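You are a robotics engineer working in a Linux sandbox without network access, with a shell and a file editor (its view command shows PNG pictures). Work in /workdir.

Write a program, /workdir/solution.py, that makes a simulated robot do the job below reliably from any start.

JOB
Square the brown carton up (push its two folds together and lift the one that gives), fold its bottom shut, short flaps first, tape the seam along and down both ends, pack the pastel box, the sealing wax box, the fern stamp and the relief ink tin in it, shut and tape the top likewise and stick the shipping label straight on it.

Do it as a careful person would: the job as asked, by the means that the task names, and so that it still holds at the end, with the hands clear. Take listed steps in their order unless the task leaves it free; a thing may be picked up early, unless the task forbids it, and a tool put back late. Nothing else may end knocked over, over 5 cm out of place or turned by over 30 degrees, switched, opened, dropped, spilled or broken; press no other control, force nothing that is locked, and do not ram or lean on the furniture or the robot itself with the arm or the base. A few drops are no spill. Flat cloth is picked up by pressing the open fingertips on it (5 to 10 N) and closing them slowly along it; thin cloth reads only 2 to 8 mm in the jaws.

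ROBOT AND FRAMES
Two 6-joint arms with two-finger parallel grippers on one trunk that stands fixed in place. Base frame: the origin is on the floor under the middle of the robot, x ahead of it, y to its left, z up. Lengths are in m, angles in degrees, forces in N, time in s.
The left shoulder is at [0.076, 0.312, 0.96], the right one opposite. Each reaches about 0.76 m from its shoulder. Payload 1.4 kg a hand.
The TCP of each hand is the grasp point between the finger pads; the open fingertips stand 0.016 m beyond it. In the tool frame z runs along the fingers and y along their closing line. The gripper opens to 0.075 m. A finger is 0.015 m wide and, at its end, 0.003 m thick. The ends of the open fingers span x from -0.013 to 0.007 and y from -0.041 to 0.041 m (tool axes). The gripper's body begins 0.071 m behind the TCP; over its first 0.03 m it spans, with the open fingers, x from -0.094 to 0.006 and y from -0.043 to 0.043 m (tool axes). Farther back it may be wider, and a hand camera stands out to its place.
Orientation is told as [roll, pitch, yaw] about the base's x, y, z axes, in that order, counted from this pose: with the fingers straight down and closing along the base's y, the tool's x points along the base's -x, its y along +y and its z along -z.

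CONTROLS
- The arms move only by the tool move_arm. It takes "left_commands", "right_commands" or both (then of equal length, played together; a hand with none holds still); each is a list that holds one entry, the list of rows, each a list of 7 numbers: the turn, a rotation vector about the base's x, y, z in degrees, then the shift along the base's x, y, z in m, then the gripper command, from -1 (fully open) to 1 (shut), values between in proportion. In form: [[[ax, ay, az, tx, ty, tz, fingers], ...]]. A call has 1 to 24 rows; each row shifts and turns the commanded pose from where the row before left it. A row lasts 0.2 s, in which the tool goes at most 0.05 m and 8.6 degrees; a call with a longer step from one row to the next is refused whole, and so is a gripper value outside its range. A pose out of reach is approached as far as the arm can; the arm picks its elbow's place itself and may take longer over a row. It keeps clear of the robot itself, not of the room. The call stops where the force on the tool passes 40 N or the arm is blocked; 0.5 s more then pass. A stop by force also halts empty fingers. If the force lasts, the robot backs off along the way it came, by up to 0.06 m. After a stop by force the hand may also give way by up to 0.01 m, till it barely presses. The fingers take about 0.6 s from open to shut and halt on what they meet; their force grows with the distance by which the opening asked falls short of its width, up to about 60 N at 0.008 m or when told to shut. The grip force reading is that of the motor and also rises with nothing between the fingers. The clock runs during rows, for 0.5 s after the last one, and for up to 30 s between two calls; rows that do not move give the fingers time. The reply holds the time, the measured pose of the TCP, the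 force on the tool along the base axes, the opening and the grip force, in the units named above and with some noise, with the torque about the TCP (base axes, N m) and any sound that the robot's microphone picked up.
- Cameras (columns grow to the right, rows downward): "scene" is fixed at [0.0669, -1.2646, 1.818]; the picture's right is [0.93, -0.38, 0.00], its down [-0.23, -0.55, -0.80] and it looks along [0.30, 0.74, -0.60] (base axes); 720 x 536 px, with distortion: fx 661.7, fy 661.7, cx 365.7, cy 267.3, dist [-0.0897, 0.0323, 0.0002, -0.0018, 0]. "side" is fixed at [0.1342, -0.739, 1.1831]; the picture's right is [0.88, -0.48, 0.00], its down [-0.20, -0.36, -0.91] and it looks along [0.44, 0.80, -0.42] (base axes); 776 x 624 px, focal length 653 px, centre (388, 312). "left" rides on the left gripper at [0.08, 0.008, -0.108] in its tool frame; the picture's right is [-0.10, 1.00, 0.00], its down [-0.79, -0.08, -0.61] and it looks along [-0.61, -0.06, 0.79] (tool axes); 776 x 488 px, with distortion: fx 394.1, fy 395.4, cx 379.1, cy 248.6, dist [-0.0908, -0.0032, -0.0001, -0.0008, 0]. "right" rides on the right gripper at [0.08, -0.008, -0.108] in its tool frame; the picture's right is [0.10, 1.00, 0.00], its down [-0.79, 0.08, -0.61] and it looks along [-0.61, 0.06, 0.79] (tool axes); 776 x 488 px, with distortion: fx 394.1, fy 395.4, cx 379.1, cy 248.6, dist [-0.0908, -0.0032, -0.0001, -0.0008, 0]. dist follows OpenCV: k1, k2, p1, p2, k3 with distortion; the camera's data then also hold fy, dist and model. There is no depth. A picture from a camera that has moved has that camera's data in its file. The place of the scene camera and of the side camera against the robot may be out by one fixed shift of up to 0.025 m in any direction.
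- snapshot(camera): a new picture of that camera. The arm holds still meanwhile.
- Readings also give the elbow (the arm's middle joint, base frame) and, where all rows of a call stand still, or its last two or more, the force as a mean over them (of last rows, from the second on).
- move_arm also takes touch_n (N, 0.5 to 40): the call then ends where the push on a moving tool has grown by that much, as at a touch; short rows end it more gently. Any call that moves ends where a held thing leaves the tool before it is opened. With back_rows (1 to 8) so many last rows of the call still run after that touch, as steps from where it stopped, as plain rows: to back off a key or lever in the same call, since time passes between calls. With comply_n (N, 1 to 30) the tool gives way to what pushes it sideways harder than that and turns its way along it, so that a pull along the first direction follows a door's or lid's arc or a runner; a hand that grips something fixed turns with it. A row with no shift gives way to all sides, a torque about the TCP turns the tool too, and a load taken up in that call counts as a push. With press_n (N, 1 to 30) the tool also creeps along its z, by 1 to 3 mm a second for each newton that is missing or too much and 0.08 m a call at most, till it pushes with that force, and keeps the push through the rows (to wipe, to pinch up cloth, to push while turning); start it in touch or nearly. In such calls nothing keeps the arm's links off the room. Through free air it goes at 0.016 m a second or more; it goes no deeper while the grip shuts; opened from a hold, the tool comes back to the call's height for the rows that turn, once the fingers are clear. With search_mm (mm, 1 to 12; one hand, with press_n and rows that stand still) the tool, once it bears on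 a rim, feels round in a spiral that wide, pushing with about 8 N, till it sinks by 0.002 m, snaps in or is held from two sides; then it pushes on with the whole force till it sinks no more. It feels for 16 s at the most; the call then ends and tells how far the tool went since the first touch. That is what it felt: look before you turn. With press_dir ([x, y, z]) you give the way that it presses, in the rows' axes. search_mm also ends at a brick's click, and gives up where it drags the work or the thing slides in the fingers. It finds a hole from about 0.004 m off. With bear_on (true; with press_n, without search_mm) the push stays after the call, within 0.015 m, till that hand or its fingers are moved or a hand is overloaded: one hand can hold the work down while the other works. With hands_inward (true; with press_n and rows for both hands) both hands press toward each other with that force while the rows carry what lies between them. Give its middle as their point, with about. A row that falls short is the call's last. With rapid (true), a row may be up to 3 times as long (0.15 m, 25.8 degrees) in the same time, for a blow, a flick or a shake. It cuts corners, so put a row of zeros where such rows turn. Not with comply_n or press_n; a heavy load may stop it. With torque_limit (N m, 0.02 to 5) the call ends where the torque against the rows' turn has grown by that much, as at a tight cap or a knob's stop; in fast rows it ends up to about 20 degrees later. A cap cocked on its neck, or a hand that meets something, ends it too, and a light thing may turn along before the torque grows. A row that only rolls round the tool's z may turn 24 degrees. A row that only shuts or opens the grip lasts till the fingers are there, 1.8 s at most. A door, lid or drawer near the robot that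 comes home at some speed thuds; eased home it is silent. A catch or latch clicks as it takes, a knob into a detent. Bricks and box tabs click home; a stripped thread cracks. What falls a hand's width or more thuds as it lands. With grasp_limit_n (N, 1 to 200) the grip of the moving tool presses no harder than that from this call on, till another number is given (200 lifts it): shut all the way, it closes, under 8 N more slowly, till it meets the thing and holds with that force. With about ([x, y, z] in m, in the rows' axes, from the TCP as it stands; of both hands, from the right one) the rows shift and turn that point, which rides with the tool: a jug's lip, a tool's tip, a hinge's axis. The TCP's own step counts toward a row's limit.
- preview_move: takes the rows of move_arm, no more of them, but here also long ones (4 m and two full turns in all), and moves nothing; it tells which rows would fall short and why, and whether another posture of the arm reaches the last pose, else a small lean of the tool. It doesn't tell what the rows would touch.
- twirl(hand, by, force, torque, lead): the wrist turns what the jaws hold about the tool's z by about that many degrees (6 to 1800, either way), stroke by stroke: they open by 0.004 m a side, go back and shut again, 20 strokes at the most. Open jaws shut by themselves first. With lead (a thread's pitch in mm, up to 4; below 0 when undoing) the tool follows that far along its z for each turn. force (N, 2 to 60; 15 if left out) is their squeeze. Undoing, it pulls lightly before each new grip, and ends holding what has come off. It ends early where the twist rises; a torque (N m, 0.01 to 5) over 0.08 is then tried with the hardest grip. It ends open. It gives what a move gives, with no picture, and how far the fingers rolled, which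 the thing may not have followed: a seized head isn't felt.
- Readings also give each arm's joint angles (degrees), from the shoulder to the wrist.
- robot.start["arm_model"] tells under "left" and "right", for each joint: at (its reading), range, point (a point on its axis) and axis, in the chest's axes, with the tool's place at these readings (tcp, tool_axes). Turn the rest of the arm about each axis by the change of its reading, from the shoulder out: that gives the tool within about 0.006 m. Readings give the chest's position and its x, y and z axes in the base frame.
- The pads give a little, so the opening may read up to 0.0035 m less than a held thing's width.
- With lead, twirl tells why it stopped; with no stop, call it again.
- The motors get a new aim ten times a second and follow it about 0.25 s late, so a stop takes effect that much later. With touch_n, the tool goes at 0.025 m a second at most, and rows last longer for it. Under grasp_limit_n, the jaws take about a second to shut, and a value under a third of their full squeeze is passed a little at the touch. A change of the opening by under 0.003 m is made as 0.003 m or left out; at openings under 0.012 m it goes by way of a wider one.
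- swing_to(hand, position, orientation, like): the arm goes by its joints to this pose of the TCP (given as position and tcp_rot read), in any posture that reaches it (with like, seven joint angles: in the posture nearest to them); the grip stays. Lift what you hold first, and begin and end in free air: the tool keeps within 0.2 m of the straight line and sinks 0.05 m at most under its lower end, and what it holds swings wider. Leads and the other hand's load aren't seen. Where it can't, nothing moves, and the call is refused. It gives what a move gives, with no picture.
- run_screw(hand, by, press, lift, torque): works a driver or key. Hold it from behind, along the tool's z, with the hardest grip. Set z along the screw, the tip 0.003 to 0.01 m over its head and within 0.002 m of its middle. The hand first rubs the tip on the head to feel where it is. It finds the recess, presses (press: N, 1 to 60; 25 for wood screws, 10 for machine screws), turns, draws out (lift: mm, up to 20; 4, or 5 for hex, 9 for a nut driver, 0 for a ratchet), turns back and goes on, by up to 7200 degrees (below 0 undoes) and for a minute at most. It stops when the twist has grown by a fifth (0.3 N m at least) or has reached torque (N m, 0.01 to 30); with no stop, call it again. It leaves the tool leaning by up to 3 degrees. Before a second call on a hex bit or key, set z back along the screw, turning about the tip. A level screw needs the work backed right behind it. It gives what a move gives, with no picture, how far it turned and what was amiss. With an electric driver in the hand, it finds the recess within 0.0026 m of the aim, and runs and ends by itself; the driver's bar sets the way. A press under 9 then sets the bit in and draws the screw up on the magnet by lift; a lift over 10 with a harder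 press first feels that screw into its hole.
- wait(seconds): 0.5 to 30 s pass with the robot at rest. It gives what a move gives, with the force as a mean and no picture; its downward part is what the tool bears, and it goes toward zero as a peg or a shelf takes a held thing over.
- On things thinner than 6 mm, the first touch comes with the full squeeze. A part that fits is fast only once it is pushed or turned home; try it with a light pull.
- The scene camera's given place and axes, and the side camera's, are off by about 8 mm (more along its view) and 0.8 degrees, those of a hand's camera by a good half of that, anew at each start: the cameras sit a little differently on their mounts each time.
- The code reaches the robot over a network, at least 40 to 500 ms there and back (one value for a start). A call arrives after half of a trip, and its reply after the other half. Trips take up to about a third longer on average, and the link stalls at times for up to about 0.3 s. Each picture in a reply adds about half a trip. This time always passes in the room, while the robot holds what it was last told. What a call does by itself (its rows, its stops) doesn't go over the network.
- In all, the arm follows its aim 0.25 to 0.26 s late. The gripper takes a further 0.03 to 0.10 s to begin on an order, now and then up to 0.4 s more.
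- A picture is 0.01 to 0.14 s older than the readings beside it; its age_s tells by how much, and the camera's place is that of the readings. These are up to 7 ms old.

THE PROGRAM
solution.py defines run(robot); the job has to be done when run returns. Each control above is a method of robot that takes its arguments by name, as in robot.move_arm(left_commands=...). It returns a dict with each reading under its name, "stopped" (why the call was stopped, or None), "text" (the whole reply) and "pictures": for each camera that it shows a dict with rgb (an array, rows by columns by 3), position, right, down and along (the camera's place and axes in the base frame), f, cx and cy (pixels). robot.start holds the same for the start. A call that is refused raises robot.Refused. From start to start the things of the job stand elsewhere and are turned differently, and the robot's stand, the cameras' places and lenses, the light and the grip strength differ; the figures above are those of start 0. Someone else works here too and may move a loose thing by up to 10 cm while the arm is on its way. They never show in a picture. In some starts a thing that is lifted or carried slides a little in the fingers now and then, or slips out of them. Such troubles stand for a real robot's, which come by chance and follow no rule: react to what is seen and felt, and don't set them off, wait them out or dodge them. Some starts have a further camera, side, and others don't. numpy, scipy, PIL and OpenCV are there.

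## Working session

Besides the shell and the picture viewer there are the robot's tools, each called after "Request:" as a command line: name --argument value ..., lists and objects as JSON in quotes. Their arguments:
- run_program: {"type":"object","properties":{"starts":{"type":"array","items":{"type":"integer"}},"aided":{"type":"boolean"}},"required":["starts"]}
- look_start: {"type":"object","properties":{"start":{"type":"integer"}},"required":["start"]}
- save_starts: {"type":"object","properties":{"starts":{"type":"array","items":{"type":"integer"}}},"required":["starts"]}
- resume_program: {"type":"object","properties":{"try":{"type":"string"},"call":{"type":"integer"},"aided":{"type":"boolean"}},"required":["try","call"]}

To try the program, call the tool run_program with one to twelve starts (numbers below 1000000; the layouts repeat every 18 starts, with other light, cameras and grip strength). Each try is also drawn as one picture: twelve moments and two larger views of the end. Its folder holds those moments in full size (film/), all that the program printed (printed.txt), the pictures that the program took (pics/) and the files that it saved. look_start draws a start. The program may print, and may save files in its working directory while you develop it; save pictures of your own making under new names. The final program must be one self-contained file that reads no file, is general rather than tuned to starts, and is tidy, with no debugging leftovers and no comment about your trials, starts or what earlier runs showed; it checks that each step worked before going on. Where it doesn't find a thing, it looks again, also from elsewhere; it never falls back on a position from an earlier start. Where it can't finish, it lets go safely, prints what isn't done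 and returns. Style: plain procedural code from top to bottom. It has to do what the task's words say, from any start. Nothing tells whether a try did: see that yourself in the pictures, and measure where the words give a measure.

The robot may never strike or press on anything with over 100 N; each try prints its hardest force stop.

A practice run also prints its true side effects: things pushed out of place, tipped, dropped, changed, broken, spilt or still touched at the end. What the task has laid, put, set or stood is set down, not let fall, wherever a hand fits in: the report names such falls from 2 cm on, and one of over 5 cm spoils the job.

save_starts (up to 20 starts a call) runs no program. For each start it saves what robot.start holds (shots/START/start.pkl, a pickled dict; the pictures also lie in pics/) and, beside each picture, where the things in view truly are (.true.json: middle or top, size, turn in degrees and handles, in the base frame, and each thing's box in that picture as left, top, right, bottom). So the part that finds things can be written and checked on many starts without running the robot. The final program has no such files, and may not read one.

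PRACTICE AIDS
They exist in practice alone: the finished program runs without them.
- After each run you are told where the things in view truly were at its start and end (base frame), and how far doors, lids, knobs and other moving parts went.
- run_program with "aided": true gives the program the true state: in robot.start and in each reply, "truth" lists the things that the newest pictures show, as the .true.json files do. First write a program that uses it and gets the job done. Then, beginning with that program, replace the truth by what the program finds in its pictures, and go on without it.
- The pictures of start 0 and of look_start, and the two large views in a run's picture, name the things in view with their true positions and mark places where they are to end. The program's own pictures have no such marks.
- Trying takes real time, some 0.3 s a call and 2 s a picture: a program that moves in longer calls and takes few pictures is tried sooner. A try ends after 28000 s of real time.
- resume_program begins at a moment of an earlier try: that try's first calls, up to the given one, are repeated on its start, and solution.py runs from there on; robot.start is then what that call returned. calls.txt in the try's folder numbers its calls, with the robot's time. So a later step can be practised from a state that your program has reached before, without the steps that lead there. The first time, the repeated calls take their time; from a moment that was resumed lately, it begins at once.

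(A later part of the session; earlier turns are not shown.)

```bash
cd /workdir; cat p/2_vision.py p/3_finding.py
```

```text
# ---------------------------------------------------------------- the things

LONG, SHORT, CARD = 0.105, 0.07, 0.0035  # half the carton's length and width between creases; its card
LONG_CREASE, SHORT_CREASE, FLAP = 0.0507, 0.0467, 0.0712  # creases from the carton's middle; flap length
TUBE, BODY = LONG_CREASE + FLAP, 0.0535  # half the carton's height with flaps out, and with flaps shut
BLUE, BROWN = np.array([4.39, 4.6, 4.81]), np.array([5.06, 4.86, 4.54])  # table and card, as log RGB
UNSEEN = BLUE - 0.55
GOODS = {"relief ink tin": (0.05, 0.05, 0.035), "pastel box": (0.085, 0.048, 0.022),
         "sealing wax box": (0.075, 0.036, 0.02), "fern stamp": (0.056, 0.044, 0.024)}
LABEL = (0.09, 0.06, 0.075)  # its length, its width, and its height on the feeder
HUB, ROLLER = np.array([0.1894, 0.0265, 0]), np.array([0.295, -0.032, 0])  # from the end of the gun's handle
GUN_HEIGHT = 0.029  # of its middle, where it lies


def carton_level(carton):
    """Height of the carton's middle."""
    return CARD + SHORT * sind(carton["square"]) if carton["lying"] else BODY if carton["foot"] else TUBE


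def carton_solids(**changes):
    """Walls and flaps of the carton.  Its spot is under its middle, with y along the long walls.

    It stands on its foot end or lies with that end toward the spot's x.  "square" is the angle between its
    walls and "foot" that of the flaps at the foot end; "flaps" has those of the other end: the near and the
    far long flap, the right and the left short one.
    """
    if g.carton is None:
        return []
    carton = {**g.carton, **changes}
    slant = np.array([cosd(carton["square"]), 0, sind(carton["square"])])
    across, solids = np.cross(slant, Y), []
    walls = (-SHORT * slant, X, -Z), (SHORT * slant, -X, Z), (LONG * X, slant, -across), (-LONG * X, -slant, across)
    sizes = [(LONG, LONG_CREASE)] * 2 + [(SHORT, SHORT_CREASE)] * 2
    for (centre, along, out), (length, crease), flap_angle in zip(walls, sizes, carton["flaps"]):
        centre = centre + CARD / 2 * out
        solids.append((centre, np.c_[along, Y, out], (length, crease, CARD / 2)))
        for way, angle in ((-Y, flap_angle), (Y, carton["foot"])):
            flap = way * cosd(angle) - out * sind(angle)
            solids.append((centre + crease * way + FLAP / 2 * flap, np.c_[along, flap, np.cross(along, flap)],
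                           (length - CARD, FLAP / 2, CARD / 2)))
    middle = at(carton["spot"], carton_level(carton) * Z)
    R = about(Z, carton["spot"][2]) @ (np.c_[-Y, X, Z] if carton["lying"] else np.c_[-Y, -Z, X])
    return [(middle + R @ centre, R @ frame, np.array(half)) for centre, frame, half in solids]


def carton_points(**changes):
    """Points all over the carton."""
    steps = options(np.linspace(-1, 1, 6), (-1, 1), [0]).T
    return np.vstack([middle + steps * half @ R.T for middle, R, half in carton_solids(**changes)])


TABLE_TOP = [block(ZERO, (0.5, 0, -0.5), (1, 1.5, 0.5))]


def surroundings(but=()):
    """All that stands on the table besides the carton, as solids."""
    solids = [block(ZERO, (0.5, 0, 0.04), (1, 1.5, 0.04))]
    if g.feeder is not None:
        solids = [block(g.feeder, (0.045, 0, 0.037), (0.06, 0.058, 0.037)),
                  block(g.feeder, (-0.03, 0, 0.075), (0.015, 0.03, 0.002))] * ("feeder" not in but)
    if g.board is not None:
        tilt = about(Z, g.board[2]) @ about(Y, 30)
        solids.append((origin(g.board) + tilt @ [0.05, 0, 0.15], tilt, np.array([0.05, 1, 0.165])))
    if g.gun is not None and "gun" not in but:
        roll = beside(g.gun, *HUB[:2])
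        solids += [block(roll + turn * Z, 0.029 * Z, (0.052, 0.021, 0.029)) for turn in range(0, 180, 45)]
        solids += [block(g.gun, (0.065, 0, 0.023), (0.065, 0.012, 0.023)),
                   block(g.gun, (0.27, -0.008, 0.03), (0.038, 0.037, 0.03))]
    for name, spot in g.goods.items():
        if name not in but:
            solids.append(block(spot, GOODS[name] * Z / 2, np.array(GOODS[name]) / 2))
    return solids


def everything():
    return TABLE_TOP + surroundings() + carton_solids()


# ---------------------------------------------------------------- seeing

def camera_pose(picture, arm=None, error=None):
    """Where a picture was truly taken from: the camera's place, and its right, down and along as columns."""
    hand, (place_told, axes_told) = picture["hand"], picture["told"]
    if hand is None:
        error = g.scene_error if error is None else error
        return place_told + error[:3], rot(error[3:]) @ axes_told
    arm, q = arm or g.arm[hand], picture["q"]
    p, R, _, _ = forward(hand, q + joint_error(arm, q, picture["weight"]) - 0.1 * picture["way"])
    return p + arm["shift"] + R @ (place_told + arm["mount"][:3]), R @ rot(arm["mount"][3:]) @ axes_told


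def pixel(picture, P, pose=None):
    eye, R = pose or picture["pose"]
    d = (P - eye) @ R
    return picture["centre"] + picture["f"] * d[..., :2] / np.maximum(d[..., 2:], 0.01)


def sample(image, uv):
    grid = uv.reshape(-1, uv.shape[-2], 2).astype(np.float32)
    rows = [cv2.remap(image, grid[i:i + 30000], None, cv2.INTER_LINEAR) for i in range(0, len(grid), 30000)]
    return np.concatenate(rows).reshape(uv.shape[:-1] + image.shape[2:])


def finger_solid(width, side):
    """Corners of a finger's hull in the tool frame."""
    return np.array([(x, side * (width / 2 + y), z) for x, y, z in (
        (0.009, -0.002, 0.018), (-0.013, -0.002, 0.018), (0.009, 0.006, 0.018), (-0.013, 0.006, 0.018),
        (0.009, -0.002, -0.06), (0.009, 0.03, -0.055), (-0.094, -0.002, -0.06), (-0.094, 0.024, -0.06))])


def develop(raw, camera):
    """A picture without distortion, in logarithms, with a mask of what the robot itself leaves open.

    A camera's colour cast is taken from the blue table in its first picture.
    """
    hand = camera if camera in SIDE else None
    f = raw["f"] * (0.92 if hand else 1)
    lens = np.array([[raw["f"], 0, raw["cx"]], [0, raw.get("fy", raw["f"]), raw["cy"]], [0, 0, 1.0]])
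    ideal = np.array([[f, 0, raw["cx"]], [0, f, raw["cy"]], [0, 0, 1.0]])
    rgb = cv2.undistort(np.maximum(raw["rgb"], 1), lens, np.array(raw.get("dist", [0] * 5), float), None, ideal)
    told = np.array(raw["position"], float), np.c_[raw["right"], raw["down"], raw["along"]]
    picture = {"camera": camera, "hand": hand, "f": f, "centre": ideal[:2, 2], "told": told,
               "log": cv2.GaussianBlur(np.log(rgb.astype(np.float32) + 10), (0, 0), 0.7)}
    hidden = cv2.dilate((rgb.max(2) == 0).astype(np.uint8), np.ones((9, 9)))
    if hand:
        p, R = read_pose(hand)
        picture.update(told=((told[0] - p) @ R, R.T @ told[1]), q=joints(hand), way=g.way[hand],
                       weight=g.load[hand][0], width=opening(hand))
        rail = options((-0.094, 0.009), (-0.06, 0.06), (-0.066, -0.09)).T
        for corners in (finger_solid(opening(hand), 1), finger_solid(opening(hand), -1), rail):
            uv = pixel(picture, corners, picture["told"])
            cv2.fillConvexPoly(hidden, cv2.convexHull(uv.astype(np.int32)), 1)
    picture["pose"] = camera_pose(picture)
    rows, columns = np.indices(hidden.shape)[:, ::8, ::8]
    rays = np.c_[(np.c_[columns.ravel(), rows.ravel()] - picture["centre"]) / f, np.ones(rows.size)]
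    trunk = crosses(picture["pose"][0], picture["pose"][0] + rays @ picture["pose"][1].T, TRUNK).reshape(rows.shape)
    hidden |= cv2.resize(trunk.astype(np.uint8), hidden.shape[::-1])
    for mask, part, arms in (("bare", np.s_[:29], set(SIDE) - {hand}), ("open", np.s_[29:], SIDE)):
        for arm in arms:
            P, radii = (values[part] for values in balls(arm, measured(arm)))
            depths = (P - picture["pose"][0]) @ picture["pose"][1][:, 2]
            for uv, depth, radius in zip(pixel(picture, P[None])[0], depths, radii):
                if depth > 0.06:
                    cv2.circle(hidden, (int(uv[0]), int(uv[1])), int(f * (radius + 0.008) / depth), 1, -1)
        picture[mask] = 1 - hidden.astype(np.float32)
    if camera not in g.cast:
        colour, visible = seen(picture, grid(np.array([0.48, -0.1, 0]), (0.25, 0.45), 0.005))
        colour = colour[visible & (colour[..., 2] > 4.2)]
        blueness = colour[:, 2] - colour[:, 0]
        g.cast[camera] = np.median(colour[blueness > np.percentile(blueness, 70)], 0) - BLUE
    picture["log"] -= g.cast[camera].astype(np.float32)
    return picture


def shoot(camera):
    g.reply = {**g.reply, **g.robot.snapshot(camera=camera)}
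    return develop(g.reply["pictures"][camera], camera)


def grid(spot, half, cell, height=0):
    """Points of a level raster around a spot; rows run along its x, columns along its y."""
    x, y = (np.arange(-round(h / cell), round(h / cell) + 1) * cell for h in half)
    return at(spot, np.stack(np.broadcast_arrays(x[:, None], y, height), -1))


def seen(picture, P):
    """Colour at points, and whether they are in sight."""
    uv = pixel(picture, P)
    return sample(picture["log"], uv), sample(picture["open"], uv) > 0.9


def mosaic(pictures, P):
    """Median colour at points over the pictures that show them."""
    colours, visible = map(np.array, zip(*(seen(picture, P) for picture in pictures)))
    colours, count = np.sort(np.where(visible[..., None], colours, 9), 0), visible.sum(0)[None, ..., None]
    middle = np.take_along_axis(colours, np.maximum(count - 1, 0) // 2, 0) + np.take_along_axis(colours, count // 2, 0)
    return np.where(count > 0, middle / 2, UNSEEN)[0].astype(np.float32)


def tint(colour):
    return np.stack([colour[..., 0] - colour[..., 1], colour[..., 1] - colour[..., 2]], -1)


def like(colour, model, spread=(0.13, 0.22), darker=0.7):
    """How much colours look like a model colour that may lie in shade, from 0 to 1."""
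    shade = np.minimum(colour.mean(-1) - model.mean() + darker, 0) / 0.4
    return np.exp(-(((tint(colour) - tint(model)) / spread) ** 2).sum(-1) - shade ** 2).astype(np.float32)


def is_blue(colour):
    return (colour[..., 2] - colour[..., 0] > 0.22) & (colour[..., 1] > colour[..., 0] + 0.05) & (colour[..., 2] > 4.3)


def redness(colour):
    return np.clip((colour[..., 0] - colour[..., 1] - 0.45) / 0.25, 0, 1) * (colour[..., 1] - colour[..., 2] < 0.35)


def crosses(eye, P, solids):
    """Whether the lines of sight through points meet a solid."""
    met = np.zeros(len(P), bool)
    for middle, R, half in solids:
        start, ray = (eye - middle) @ R, (P - eye) @ R + 1e-12
        a, b = (-half - start) / ray, (half - start) / ray
        met |= np.maximum(np.minimum(a, b).max(1), 0) < np.maximum(a, b).min(1)
    return met


def outline(solids, eye, step=0.008):
    """Points on the solids' outline as seen from an eye: places, outward normals, numbers of their solids."""
    found = []
    for number, (middle, R, half) in enumerate(solids):
        view = (eye - middle) @ R
        for k, a, b in itertools.product(range(3), (1, -1), (1, -1)):
            i, j = (k + 1) % 3, (k + 2) % 3
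            if (a * view[i] > half[i]) != (b * view[j] > half[j]) and half[k] > step / 2:
                edge = a * half[i] * R[:, i] + b * half[j] * R[:, j]
                normal = unit(np.cross(R[:, k], middle + edge - eye))
                for t in np.linspace(-half[k], half[k], int(2 * half[k] / step) + 2)[1:-1]:
                    found.append(np.r_[middle + edge + t * R[:, k], normal * np.sign(normal @ edge), number])
    P, N, numbers = np.split(np.array(found), (3, 6), 1)
    outer = ~np.any([crosses(eye, P + d * N, solids) for d in (0.0005, 0.005, 0.009)], 0)
    return P[outer], N[outer], numbers[outer, 0].astype(int)


def flatten(picture, P, N):
    """Outline points and their normals in the picture."""
    uv = pixel(picture, P)
    n = unit((pixel(picture, P + 0.001 * np.cross(N, P - picture["pose"][0])) - uv)[:, ::-1] * [1, -1] + 1e-9)
    return uv, n * np.sign(((pixel(picture, P + 0.001 * N) - uv) * n).sum(1))[:, None]


def edges(picture, inside, P, N, reach):
    """Seeks each outline point's edge along its normal: (found, in sight, pixels, normals).

    inside tells for each pixel how much it looks like the thing.
    """
    uv, n = flatten(picture, P, N)
    t = np.arange(-reach - 5, reach + 5.1, 0.5)
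    line, aside = uv[:, None] + t[:, None] * n[:, None], n[:, None, ::-1] * [1, -1]
    colour = np.mean([sample(picture["log"], line + s * aside) for s in (-1.5, 0, 1.5)], 0)
    own, free = sample(inside, line), sample(picture["open"], line)
    change = colour[:, 12:-8] - colour[:, 8:-12]
    contrast = norm(tint(change)) + 0.25 * np.abs(change.mean(2))
    score = contrast * np.maximum(own[:, 2:-18], own[:, 5:-15]) * (1 - 0.8 * own[:, 18:-2])
    score *= np.minimum(free[:, :-20], free[:, 20:]) * np.exp(-(t[10:-10] / (1.5 * reach)) ** 2)
    peak = score.argmax(1)
    near = contrast * (np.abs(np.arange(score.shape[1]) - peak[:, None]) <= 4)
    weight = np.maximum(near - near.max(1, keepdims=True) / 2, 0) + 1e-9
    found = (score.max(1) > 0.03) & (peak > 0) & (peak < score.shape[1] - 1)
    in_sight = free[:, len(t) // 2 - 10:len(t) // 2 + 11].min(1) > 0.9
    return found, in_sight, uv + (weight @ t[10:-10] / weight.sum(1))[:, None] * n, n


def agreement(picture, inside, P, N, width=0.006):
    """How well outlines part what looks like a thing from what does not."""
    soft = cv2.GaussianBlur(inside, (0, 0), 2)
    inner, outer = pixel(picture, P - width * N), pixel(picture, P + width * N)
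    free = sample(picture["open"], inner) * sample(picture["open"], outer)
    return ((sample(soft, inner) - sample(soft, outer)) * free).sum(-1)


def rough_fit(pictures, insides, solids, spot, reach, step):
    """The spot, within reach of their own, at which the solids' outline suits the pictures best."""
    steps = np.linspace(-reach, reach, 25)
    moves = options(steps, steps, 250 * steps[::3]).T
    score = -0.5 * norm(moves * [1, 1, 0.002]) / reach
    for picture, inside in zip(pictures, insides):
        P, N, _ = outline(solids, picture["pose"][0], step)
        score = score + agreement(picture, inside, at(spot + moves[:, None], within(spot, P)),
                                  N @ about(Z, -moves[:, 2]), 0.005 + reach / 25)
    return spot + moves[score.argmax()]


def fit(pictures, insides, solids, model, count, reaches):
    """Fits the outline of the solids that model(x) gives to the pictures, beginning with the given solids.

    x has count numbers, each in units of its usual spread.  Returns x and, for each picture, how many
    points of the outline were in sight and how many of them lie on an edge.
    """
    x = np.zeros(count)
    for reach in reaches:
        matches = []
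        for picture, inside in zip(pictures, insides):
            P, N, numbers = outline(solids, picture["pose"][0])
            found, in_sight, uv, n = edges(picture, inside, P, N, reach)
            middles, frames, _ = map(np.array, zip(*solids))
            local = apply(np.swapaxes(frames[numbers], 1, 2), P - middles[numbers])
< truncated lines 289-329 >
...min(0.6, np.sort(share)[-4 * count]))
    steep = -(R @ [-0.4, 0, 0.92])[:, 2]
    chosen = [np.argmax(share + 0.6 * steep - 0.002 * norm(q - g.q[hand]))]
    while len(chosen) < count:
        unlike = norm((q[good, None] - q[chosen]) * [1, 1, 1, 1, 1.2, 0.5]).min(1)
        chosen.append(good[(unlike * share[good]).argmax()])
    pictures = []
    while chosen:
        i = chosen.pop(np.abs(q[chosen] - g.q[hand]).max(1).argmin())
        travel(**{hand: (p[i], R[i])})
        pictures.append(shoot(hand))
    return pictures


def park(*hands):
    """Draws hands back toward their shoulders, out of the scene camera's way."""
    sight = g.eye + np.linspace(0.3, 1, 30)[:, None] * ([0.44, -0.08, 0.8] - g.eye)
    goals = {}
    for hand in hands:
        heading = SIDE[hand] * np.arange(0, 71, 10.0)
        p, R = shoulder(hand) + apply(about(Z, heading), [0.23, 0, 0.03]), leaning(heading, 10)
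        gap = norm(balls(hand, (p, R))[0][:, :, None] - sight).min((1, 2))
        gap = np.minimum(np.minimum(gap, 0.3), 8 * clearance(hand, (p, R), everything()))
        best = np.argmax(gap - 0.0005 * np.abs(heading))
        goals[hand] = p[best], R[best]
    travel(**goals, jaws=dict.fromkeys(hands, 0.075))


# ---------------------------------------------------------------- finding things

def find_table(pictures):
    """The blue table: the spot of its near right corner, with y along its front edge."""
    P = grid(np.array([0.4, -0.1, 0]), (0.55, 0.8), 0.004)
    blue = cv2.morphologyEx(is_blue(mosaic(pictures, P)).astype(np.uint8), cv2.MORPH_OPEN, np.ones((6, 6)))
    P = P[blue > 0]
    if len(P) < 2000:
        raise Trouble("the table is not in sight")
    yaws = np.arange(-60, 60, 0.5)
    fronts = np.percentile(P @ about(Z, yaws)[:, :, 0].T, 0.4, 0) - 0.002
    spots = beside(vector(0, 0, yaws), fronts, (apply(about(Z, -yaws), P.mean(0)))[:, 1])
    inner, outer = (mosaic(pictures, at(spots[:, None], vector(x, np.arange(-0.5, 0.5, 0.01), 0))) for x in (0.012, -0.012))
    edge = is_blue(inner) & (outer[..., 0] > outer[..., 2] - 0.1)
    spot = spots[np.convolve(edge.sum(1), np.hanning(7), "same").argmax()]
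    return beside(spot, 0, np.percentile(within(spot, P)[:, 1], 0.5))


def facing(depth, aside):
    """A spot on the table at a depth, to the left of the carton by a distance."""
    return beside(g.table, depth, within(g.table, origin(g.carton["spot"]))[1] + aside)


def find_board(pictures):
    """A spot at the foot of the board that stands behind the carton."""
    P = grid(facing(0.41, -0.03), (0.09, 0.12), 0.002)
    colour = mosaic([picture for picture in pictures if picture["hand"]], P)
    white = ((colour.min(-1) > 4.85) & (np.ptp(colour, axis=-1) < 0.25)).mean(1)
    foot = np.convolve(white, np.r_[np.ones(5), -np.ones(5)], "valid").argmax() + 5
    return beside(g.table, within(g.table, P[foot, 0])[0], 0)


def find_flat_carton(pictures):
    """Finds the flat carton as a card-coloured oblong on the table."""
    best = (0,)
    for turn in np.arange(-45, 46, 3):
        P = grid(beside(g.table, 0.2, 0.35, turn), (0.42, 0.56), 0.005, 0.01)
        colour = mosaic(pictures, P)
        card = like(colour, BROWN) * (within(g.table, P)[..., 0] > -0.01) - 0.3 - is_blue(colour)
        card = (card * (norm(colour - UNSEEN) > 0.001)).astype(np.float32)
        score = 2 * cv2.boxFilter(card, -1, (70, 49), normalize=False)
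        score -= cv2.boxFilter(card, -1, (76, 55), normalize=False)
        i, j = np.unravel_index(score[28:-28, 38:-38].argmax(), (len(P) - 56, P.shape[1] - 76))
        best = max(best, (score[i + 28, j + 38], *P[i + 28, j + 38, :2], g.table[2] + turn))
    if best[0] < 700:
        raise Trouble("the flat carton is not in sight")
    return np.array(best[1:])


def find_mount(pictures):
    """How a hand's camera sits, from the fingertips in its pictures: mean error and a factor of its spread."""
    picture, spread = pictures[0], np.repeat([0.003, 0.4], 3)
    steady = np.percentile([norm(np.hypot(*np.gradient(p["log"], axis=(0, 1)))) for p in pictures], 35, 0)
    steady = cv2.GaussianBlur(np.sqrt(steady).astype(np.float32), (0, 0), 0.8)
    corners = np.array([(0.005, 0.0085, -0.007), (0.005, 0.0024, 0.0155), (0.003, 0, 0.017), (-0.009, 0, 0.016)])
    rim = np.vstack([np.linspace(a, b, 12) for a, b in zip(corners, corners[1:])]) + picture["width"] / 2 * Y
    shifts = options(*[np.arange(-30, 30.1, 0.5)] * 2).T
    tips, found = rim[18] * [[1, 1, 1], [1, -1, 1]], []
    for side in (1, -1):
        uv = pixel(picture, rim * [1, side, 1], picture["told"])
        found.append(uv[18] + shifts[sample(steady, uv + shifts[:, None]).sum(1).argmax()])

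    def cost(x):
        pose = picture["told"][0] + (x * spread)[:3], rot((x * spread)[3:]) @ picture["told"][1]
        return np.r_[(pixel(picture, tips, pose) - found).ravel() / 1.5, x]

    best = least_squares(cost, np.zeros(6))
    if best.cost > 12:
        return np.zeros(6), np.diag(spread)
    return best.x * spread, spread[:, None] * np.linalg.cholesky(np.linalg.inv(best.jac.T @ best.jac))


def calibrate(pictures):
    """Finds the errors of both arms and of all cameras from pictures of the flat carton."""
    spot, arms = g.carton["spot"], dict(g.arm)
    mounts = {hand: find_mount([picture for picture in pictures if picture["hand"] == hand]) for hand in SIDE}
    insides = [like(picture["log"], BROWN) for picture in pictures]
    turns = rot(options(np.arange(-9, 9.1, 0.7), np.arange(-9, 9.1, 0.7), (-6, -3, 0, 3, 6)).T)
    for picture, inside in zip(pictures, insides):
        eye, R = picture["pose"]
        P, N, _ = outline(carton_solids(), eye, 0.012)
        trials = R @ turns @ R.T
        best = agreement(picture, inside, eye + (P - eye) @ trials, N @ trials, 0.008).argmax()
        picture["pose"] = eye, trials[best] @ R

    def model(x):
        for hand, (offset, shift, give, mount) in zip(SIDE, (np.split(part, (6, 9, 12)) for part in np.split(x[:36], 2))):
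            arm = {"offset": offset * [1, 1, 1, 3, 3, 3], "give": arms[hand]["give"] + 0.04 * give,
                   "mount": mounts[hand][0] + mounts[hand][1] @ mount}
            rest = np.array([0, 20, 90, 70, 90, 0.0])
            drift = forward(hand, rest + joint_error(arm, rest))[0] - forward(hand, rest)[0]
            g.arm[hand] = {**arm, "shift": 0.005 * shift - drift}
        g.scene_error = x[36:42] * np.repeat([0.012, 0.6], 3)
        g.carton["spot"] = spot + x[42:] * [0.04, 0.04, 4]
        for picture in pictures:
            picture["pose"] = camera_pose(picture)
        return carton_solids()

    _, in_sight, on_edge = fit(pictures, insides, carton_solids(), model, 45, (14, 9, 5, 3))
    for hand in SIDE:
        g.want[hand] = (*pose_of(hand, g.q[hand]), ZERO)
    return in_sight, on_edge


def top_cues(name, colour):
    """For the top of a thing: a measure in which it stands out from all around it, and its own mark."""
    red, green, blue = np.moveaxis(colour, -1, 0)
    if name == "relief ink tin":
        return 1.5 * blue - 0.75 * red, (blue - red - 0.5) / 0.6 * (blue > 4.8)
    if name == "hub":
        return red - 1.5 * green + 0.5 * blue, redness(colour) / 4
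    if name == "label":
        return np.minimum(red, blue), np.minimum(red, blue) - 4.95
    marks = {"pastel box": (np.minimum(red, blue) - green - 0.08) / 0.25,
             "sealing wax box": (np.minimum(red - green, 2 * (red - green) - green + blue) - 0.25) / 0.3,
             "fern stamp": np.minimum(green - blue - 0.15, 0.16 - red + green) / 0.12}
    return red, marks[name]


def find_top(name, pictures, spot, half, base=0):
    """The spot of a thing that lies within half of another spot, found by its top; None if it is not there."""
    length, width, height = {**GOODS, "label": LABEL, "hub": (0.074, 0.074, 0.054)}[name]
    turns = np.arange(0, 180, 10.0) if length > width else [0]
    for cell in (0.003, 0.001):
        rim = round((np.hypot(length, width) / 2 + 0.01) / cell)
        P = grid(spot, np.array(half) + rim * cell, cell, base + height)
        measure, mark = top_cues(name, mosaic(pictures, P))
        found = []
        for turn in turns:
            u, v, _ = np.moveaxis(grid(np.array([0, 0, -turn]), [rim * cell] * 2, cell), -1, 0)
            sides = np.array([u - length / 2, -u - length / 2, v - width / 2, -v - width / 2])
            out = sides.max(0) if length > width else np.hypot(u, v) - width / 2
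            inner = np.clip(0.5 - out / cell, 0, 1)
            band = (np.abs(out) < 0.008) * (sides >= sides.max(0))
            steps = np.array([cv2.filter2D(measure, -1, b * inner / (b * inner).sum() - b * (1 - inner) / (b * (1 - inner)).sum())
                              for b in band])
            score = np.minimum(steps, 0.9).mean(0) + np.minimum(steps.min(0), 0.5)
            score *= np.minimum(cv2.filter2D(np.clip(mark, 0, 1).astype(np.float32), -1, inner / inner.sum()) / 0.08, 1)
            score = (score * (within(g.board, P)[..., 0] < 0.06))[rim:-rim, rim:-rim]
            found.append((score.max(), *P[rim:-rim, rim:-rim].reshape(-1, 3)[score.argmax(), :2], spot[2] + turn))
        score, *spot = max(found)
        spot, half, turns = np.array(spot), (0.006, 0.006), np.arange(-9, 9.1, 1.5) if length > width else [0]
    return spot if score > 0.3 else None


def red_parts(spot):
    """The handle and the hub of the lying gun as solids."""
    hub = beside(spot, *HUB[:2])
    return [block(spot, (0.066, 0, GUN_HEIGHT), (0.064, 0.0107, 0.014))] + [
        block(hub + turn * Z, (GUN_HEIGHT + 0.0235) * Z, (0.036, 0.0063, 0.001)) for turn in range(0, 180, 20)]


def find_gun(pictures, spot, half):
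    """The spot of the gun, if its hub lies within half of another spot: under the end of its handle."""
    hub = find_top("hub", pictures, spot, half)
    if hub is None:
        return None
    spots = vector(hub[0], hub[1], spot[2] + np.arange(-70, 71, 2))[:, None]
    handle = mosaic(pictures, at(spots, np.linspace((0.01, 0, 0.04), (0.12, 0, 0.04), 12) - HUB))
    roller = mosaic(pictures, at(spots, ROLLER - HUB + options((-0.005, 0.005), (-0.005, 0.005), [0.056]).T))
    score = redness(handle).mean(1) + np.clip(4.4 - roller.max(-1), 0, 0.5).mean(1)
    hub = spots[np.convolve(score, np.hanning(7), "same").argmax(), 0]
    return fit_gun(pictures, beside(hub, *-HUB[:2]))


def fit_gun(pictures, spot):
    """The spot of the gun if it lies close to a spot, else None."""
    def moved(x):
        return beside(hub + x * [0.004, 0.004, 3], *-HUB[:2])

    insides = [redness(picture["log"]) for picture in pictures]
    hub = rough_fit(pictures, insides, red_parts(spot), beside(spot, *HUB[:2]), 0.018, 0.008)
    x, in_sight, on_edge = fit(pictures, insides, red_parts(moved(ZERO)), lambda x: red_parts(moved(x)), 3, (12, 7, 4))
    log("   gun fit", in_sight, on_edge, x)
    return moved(x) if on_edge.sum() > max(15, 0.45 * in_sight.sum()) else None


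def fit_carton(pictures, reach, state):
    """Seeks the carton in a state within reach of its spot: the share of its outline that is found, and its state."""
    carton, insides = {**g.carton, **state}, [like(picture["log"], BROWN) for picture in pictures]
    carton["spot"] = rough_fit(pictures, insides, carton_solids(**carton), carton["spot"], reach, 0.014)
    flat = carton["square"] < 10

    def changed(x):
        return {**carton, "spot": carton["spot"] + x[:3] * [0.01, 0.01, 5],
                "square": carton["square"] + x[3] * (0.3 if flat else 2 if carton["foot"] else 7),
                "flaps": carton["flaps"] + x[4:] * (0.3 if flat else 7)}

    x, in_sight, on_edge = fit(pictures, insides, carton_solids(**carton), lambda x: carton_solids(**changed(x)), 8,
                               (16, 9, 4))
    log("   fit", in_sight, on_edge, round(on_edge.sum() / max(in_sight.sum(), 80), 2))
    return on_edge.sum() / max(in_sight.sum(), 80), changed(x)


def locate_carton(*hands, states=({},)):
    """Finds the carton, in the first of some states or else in the likeliest; tells how far it has moved.

    The given hands look from good postures, and from others if that does not do.
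    """
    pictures = [picture for hand in hands for picture in look(hand, carton_points(**states[0]))]
    pictures += [shoot(camera) for camera in ("left", "right", "scene") if camera not in hands]
    found = [fit_carton(pictures, 0.04, states[0])]
    if found[0][0] < 0.78:
        found += [fit_carton(pictures, 0.12, state) for state in states]
    if max(share for share, _ in found) < 0.62 and hands:
        pictures = [picture for hand in hands for picture in look(hand, carton_points(**states[0]), 2, 0.4, 0.6)]
        park(*hands)
        pictures.append(shoot("scene"))
        found = [fit_carton(pictures, 0.14, state) for state in states]
    share, carton = max(found, key=lambda fitted: fitted[0])
    if share < 0.55:
        raise Trouble("the carton is not where it should be")
    moved, g.carton = carton["spot"] - g.carton["spot"], carton
    return norm(moved * [1, 1, 0.002])


def seek(finder, hand, spot, reach):
    """Finds a thing near a spot: from where a hand is, else from other postures."""
    found = finder([shoot(hand)], spot, (0.04, 0.04))
    for count, half in ((2, reach), (4, 2 * reach)):
        if found is None:
            pictures = look(hand, grid(spot, (half, half), half / 3).reshape(-1, 3), count, 0.28, 0.6)
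            found = finder(pictures + [shoot("scene")], spot, (half, half))
    if found is None:
        raise Trouble("a thing is not in sight")
    return found


def survey():
    """Calibrates arms and cameras on the flat carton, and finds all the things."""
    pictures = [develop(g.robot.start["pictures"]["scene"], "scene")]
    g.eye = pictures[0]["pose"][0]
    park("left", "right")
    pictures.append(shoot("scene"))
    g.table = find_table(pictures)
    spot = find_flat_carton(pictures)
    g.carton = {"spot": spot, "lying": True, "square": 2, "foot": 0, "flaps": np.zeros(4)}
    g.board = beside(g.table, 0.38, 0)
    zones = {"left": (facing(0.22, 0.26), (0.22, 0.26)), "right": (facing(0.24, -0.28), (0.2, 0.16))}
    for hand, count in (("right", 2), ("left", 4)):
        pictures += look(hand, carton_points(), 6, 0.33, 0.56)
        pictures += look(hand, grid(*zones[hand], 0.04).reshape(-1, 3), count, 0.33, 0.6)
        park(hand)
    pictures.append(shoot("scene"))
    calibrate(pictures[1:])
    g.table = find_table(pictures[1:])
    g.board = find_board(pictures)

    def first(finder, hand, turn=0):
        spot, half = zones[hand]
        found = finder(pictures[1:], spot + turn * Z, np.add(half, 0.06))
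        return seek(finder, hand, spot + turn * Z, 0.16) if found is None else found

    g.gun = g.home = first(find_gun, "right", 10)
    g.goods = {name: first(partial(find_top, name), "left") for name in GOODS}
    g.feeder = first(partial(find_top, "label"), "left")
    g.feeder[2] = g.table[2] + wrap(g.feeder[2] - g.table[2], 180)
```

```bash
cd /workdir; sed -n 286,332p p/2_vision.py; cat p/4_goods.py
```

```text
            found, in_sight, uv, n = edges(picture, inside, P, N, reach)
            middles, frames, _ = map(np.array, zip(*solids))
            local = apply(np.swapaxes(frames[numbers], 1, 2), P - middles[numbers])
            matches.append((numbers[found], local[found], uv[found], n[found], (found | in_sight).sum()))

        def misses(x):
            middles, frames, _ = map(np.array, zip(*model(x)))
            return [((pixel(picture, middles[k] + apply(frames[k], local)) - uv) * n).sum(1)
                    for picture, (k, local, uv, n, _) in zip(pictures, matches)]

        def cost(x):
            miss = np.concatenate(misses(x)) * 4 / reach
            return np.r_[0.4 * np.sign(miss) * np.sqrt(np.log1p(miss ** 2)), x]

        x = least_squares(cost, x, max_nfev=12, ftol=1e-3).x
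        solids = model(x)
    millimetres = [0.001 * picture["f"] / norm(solids[0][0] - picture["pose"][0]) for picture in pictures]
    on_edge = [(np.abs(miss) < 1.4 + size).sum() for miss, size in zip(misses(x), millimetres)]
    return x, np.array([match[-1] for match in matches]), np.array(on_edge)


def viewpoints(hand, points, near, far):
    """Safe poses from which a hand's camera looks at points: poses, joints and the share of points in sight."""
    heading, lean, roll, away = np.random.default_rng(0).uniform((-150, 0, -115, near), (150, 58, 115, far),
                                                                 (3000, 4)).T
    sight = leaning(heading, lean, roll)
    eye, R = points.mean(0) - away[:, None] * sight[..., 2], sight @ about(Y, 23.5)
    p = eye - R @ [0.08, 0, -0.108]
    q = joints_for(hand, p, R)
    good = np.flatnonzero(slack(q) > 9)
    other = balls(OTHER[hand], g.want[OTHER[hand]])
    good = good[clearance(hand, (p[good], R[good]), everything(), other) > 0.04]
    up, aside, depth = np.moveaxis((points - eye[good, None]) @ R[good] @ about(Y, -37.5), -1, 0)
    up, aside = up / depth, np.abs(aside / depth)
    shown = (up < 0.6) & ((up > 0.1) & (aside < 0.9) | (up > -0.35) & (aside < 0.19))
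    return p[good], R[good], q[good], shown.mean(1)


def look(hand, points, count=1, near=0.3, far=0.52):
    """Pictures of points: one from the best posture near by, the others from postures as unlike as can be."""
    p, R, q, share = viewpoints(hand, points, near, far)
    if len(q) < 4 * count:
        return []
    good = np.flatnonzero(share >= min(0.6, np.sort(share)[-4 * count]))
    steep = -(R @ [-0.4, 0, 0.92])[:, 2]
    chosen = [np.argmax(share + 0.6 * steep - 0.002 * norm(q - g.q[hand]))]
    while len(chosen) < count:


# ---------------------------------------------------------------- handling the goods

def best(choices, score, what, least=0):
    """The row of choices with the best score."""
    if score.max() < least:
        raise Trouble("no way within reach to " + what)
    return choices[score.argmax()]


def grip_pose(name, spot, turn, lean, tilt, packing=False):
    """The hand on one of the goods: at its middle, or for packing high up and near one end."""
    length, _, height = GOODS[name]
    back = (length / 2 - 0.017) * (packing and name != "relief ink tin")
    tips = height - 0.011 if packing else max(height - 0.017, 0.005)
    R = leaning(0, lean) @ about(X, tilt)
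    p = vector(-back, 0, tips + 0.016 * cosd(lean) + 0.007 * sind(lean) + 0.02 * np.abs(sind(tilt)))
    return place(spot + vector(0, 0, turn), (p, R))


def grips(hand, name, spot, packing=False):
    """Ways to grip one of the goods, as rows (turn, lean, tilt), and their scores for a spot or each of a stack."""
    tin = name == "relief ink tin"
    turns = range(0, 360, 15) if tin else np.add.outer((0, 180), [0] if packing else (-16, -8, 0, 8, 16)).ravel()
    if packing:
        turn, lean, tilt = options(turns, (0, 4) if tin else (17, 20, 23), [0])
    else:
        turn, lean, tilt = options(np.r_[turns, (90, 270) * (name == "fern stamp")], range(0, 49, 6), range(-18, 19, 6))
    pose = grip_pose(name, spot[..., None, :], turn, lean, tilt, packing)
    score = rate([{hand: pose}, {hand: raised(pose, 0.04)}], surroundings([name]), TABLE_TOP, jaws_for(name))
    doubt = 0.1 * np.abs(tilt) + 0.02 * lean + 0.1 * np.abs(wrap(turn, 90)) * (not tin)
    return np.c_[turn, lean, tilt], np.where(score > 0, np.maximum(np.minimum(score, 5) - doubt + 3, 0.1), score)


def jaws_for(name):
    return min(GOODS[name][1] + 0.028, 0.075)


def holds(hand, low, high):
    if not low < opening(hand) < high:
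        raise Trouble("the hand does not hold what it should")


def pick(hand, name, packing=False):
    """Lifts one of the goods a little."""
    for _ in range(4):
        spot = g.goods[name]
        grip = best(*grips(hand, name, spot, packing), "grip the " + name)
        travel(**{hand: hover(hand, grip_pose(name, spot, *grip, packing), 0.085)}, jaws={hand: jaws_for(name)})
        watch = g.want[hand]
        found = seek(partial(find_top, name), hand, spot, 0.13)
        found[2] = spot[2] + wrap(found[2] - spot[2], 180) * (name != "relief ink tin")
        g.goods[name] = found
        if norm((found - spot) * [1, 1, 0.001]) < 0.015 and g.want[hand] is watch:
            break
    pose = grip_pose(name, g.goods[name], *grip, packing)
    go(**{hand: raised(pose, 0.03)}, step=0.025)
    settle(hand, within=0.003)
    go(**{hand: pose}, step=0.012)
    go(jaws={hand: 0}, grasp_limit_n=18)
    length, width, _ = GOODS[name]
    holds(hand, width - 0.005, length + 0.003)
    g.held = SimpleNamespace(hand=hand, name=name, grip=grip, pose=pose, spot=g.goods.pop(name), width=opening(hand))
    go(**{hand: raised(pose, 0.035)}, step=0.015)


def hover(hand, pose, height):
    """A pose over another one, leaning as little as reach demands."""
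    out = np.cross(unit((pose[0] - shoulder(hand)) * [1, 1, 0]), Z)
    p, R = raised(pose, height)
    R = about(out, np.arange(0, 40, 3.0)) @ R
    return p, R[np.argmax(np.minimum(ease(hand, (p, R)), 5))]


def carry(pose):
    """Takes what is held through free air."""
    length, width, _ = GOODS[g.held.name]
    g.carried[g.held.hand] = np.array([(x, 0, 0.012, width / 2) for x in (-length / 3, length / 3)])
    travel(**{g.held.hand: pose})


def let_go():
    """Opens the hand that has one of the goods, if that is still in it."""
    hand, width = g.held.hand, g.held.width
    holds(hand, width - 0.006, 1)
    g.held, g.carried[hand] = None, np.zeros((0, 4))
    go(jaws={hand: min(width + 0.014, 0.075)}, rows=3, grasp_limit_n=200)


def set_down(spot, pose):
    """Sets what is held down at a spot, with the hand at a pose."""
    hand, name = g.held.hand, g.held.name
    carry(raised(pose, 0.035))
    go(**{hand: raised(pose, -0.001)}, step=0.012)
    let_go()
    g.goods[name] = spot
    go(**{hand: raised(pose, 0.045)}, step=0.025)


def put_back():
    """Sets what is held down where it was taken; if it has left the hand, notes where it may have come down."""
    if g.held and opening(g.held.hand) < g.held.width - 0.006:
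        g.goods[g.held.name] = np.r_[point_of(g.held.hand)[:2], 0]
        g.held, g.carried[g.held.hand] = None, np.zeros((0, 4))
    elif g.held:
        set_down(g.held.spot, g.held.pose)


def free_spots(hand, name, spots):
    """Scores of spots as places to set one of the goods down."""
    corners = at(spots[:, None], options((-0.5, 0, 0.5), (-0.5, 0.5), [0.3]).T * GOODS[name])
    gap = distance(corners, surroundings([name]) + carton_solids()).min(1)
    return np.minimum(400 * (gap - 0.025), 400 * (within(g.table, corners)[..., 0].min(1) - 0.015))


def shift(hand, name):
    """Sets one of the goods down where the left hand can take it: if it is the left hand, out of the way."""
    other = OTHER[hand]
    if g.want[other][0][1] * SIDE[other] < 0.28:
        park(other)
    pick(hand, name)
    turn, lean, tilt = g.held.grip
    x, y, yaw = options(np.arange(0.24, 0.62, 0.025), np.arange(0.21, 0.56, 0.03) if hand == "left" else np.arange(-0.2, 0.1, 0.025),
                        (-30, -15, 0, 15, 30))
    spots = vector(x, y, yaw + azimuth(vector(x, y, 0) - shoulder(hand)))
    score = free_spots(hand, name, spots)
    spots, score = spots[score > 0], score[score > 0]
    pose = grip_pose(name, spots, 0, lean, tilt)
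    score = np.minimum(score, rate([{hand: pose}, {hand: raised(pose, 0.035)}], surroundings([name]), TABLE_TOP, 0.075))
    spots, score = spots[np.argsort(-score)[:150]], np.sort(score)[::-1][:150]
    score = np.minimum(score, grips("left", name, spots, hand == "left")[1].max(1))
    aside = np.abs(wrap(spots[:, 2] - azimuth(origin(spots) - shoulder(hand))))
    spot = best(spots, np.where(score > 0, np.minimum(score, 6) + 6 - 12 * np.abs(spots[:, 1] - 0.3) - 0.02 * aside, -1), "set the " + name + " down")
    set_down(spot + 90 * Z * (turn % 180 == 90), grip_pose(name, spot, 0, lean, tilt))


def is_ready(name):
    return g.goods[name][1] > 0.2 and grips("left", name, g.goods[name], True)[1].max() > 1


def clear_goods():
    """Moves the goods out of the carton's way, to where the left hand can take them for packing."""
    for _ in range(12):
        waiting = [name for name in GOODS if not is_ready(name)]
        if not waiting:
            return
        ways = [(min(grips(hand, name, g.goods[name])[1].max(), 1.5 + 4 * (hand == "left")), g.goods[name][1], hand, name)
                for name in waiting for hand in SIDE]
        attempt(shift, *max(ways)[2:])
    raise Trouble("the goods are in the way")
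```

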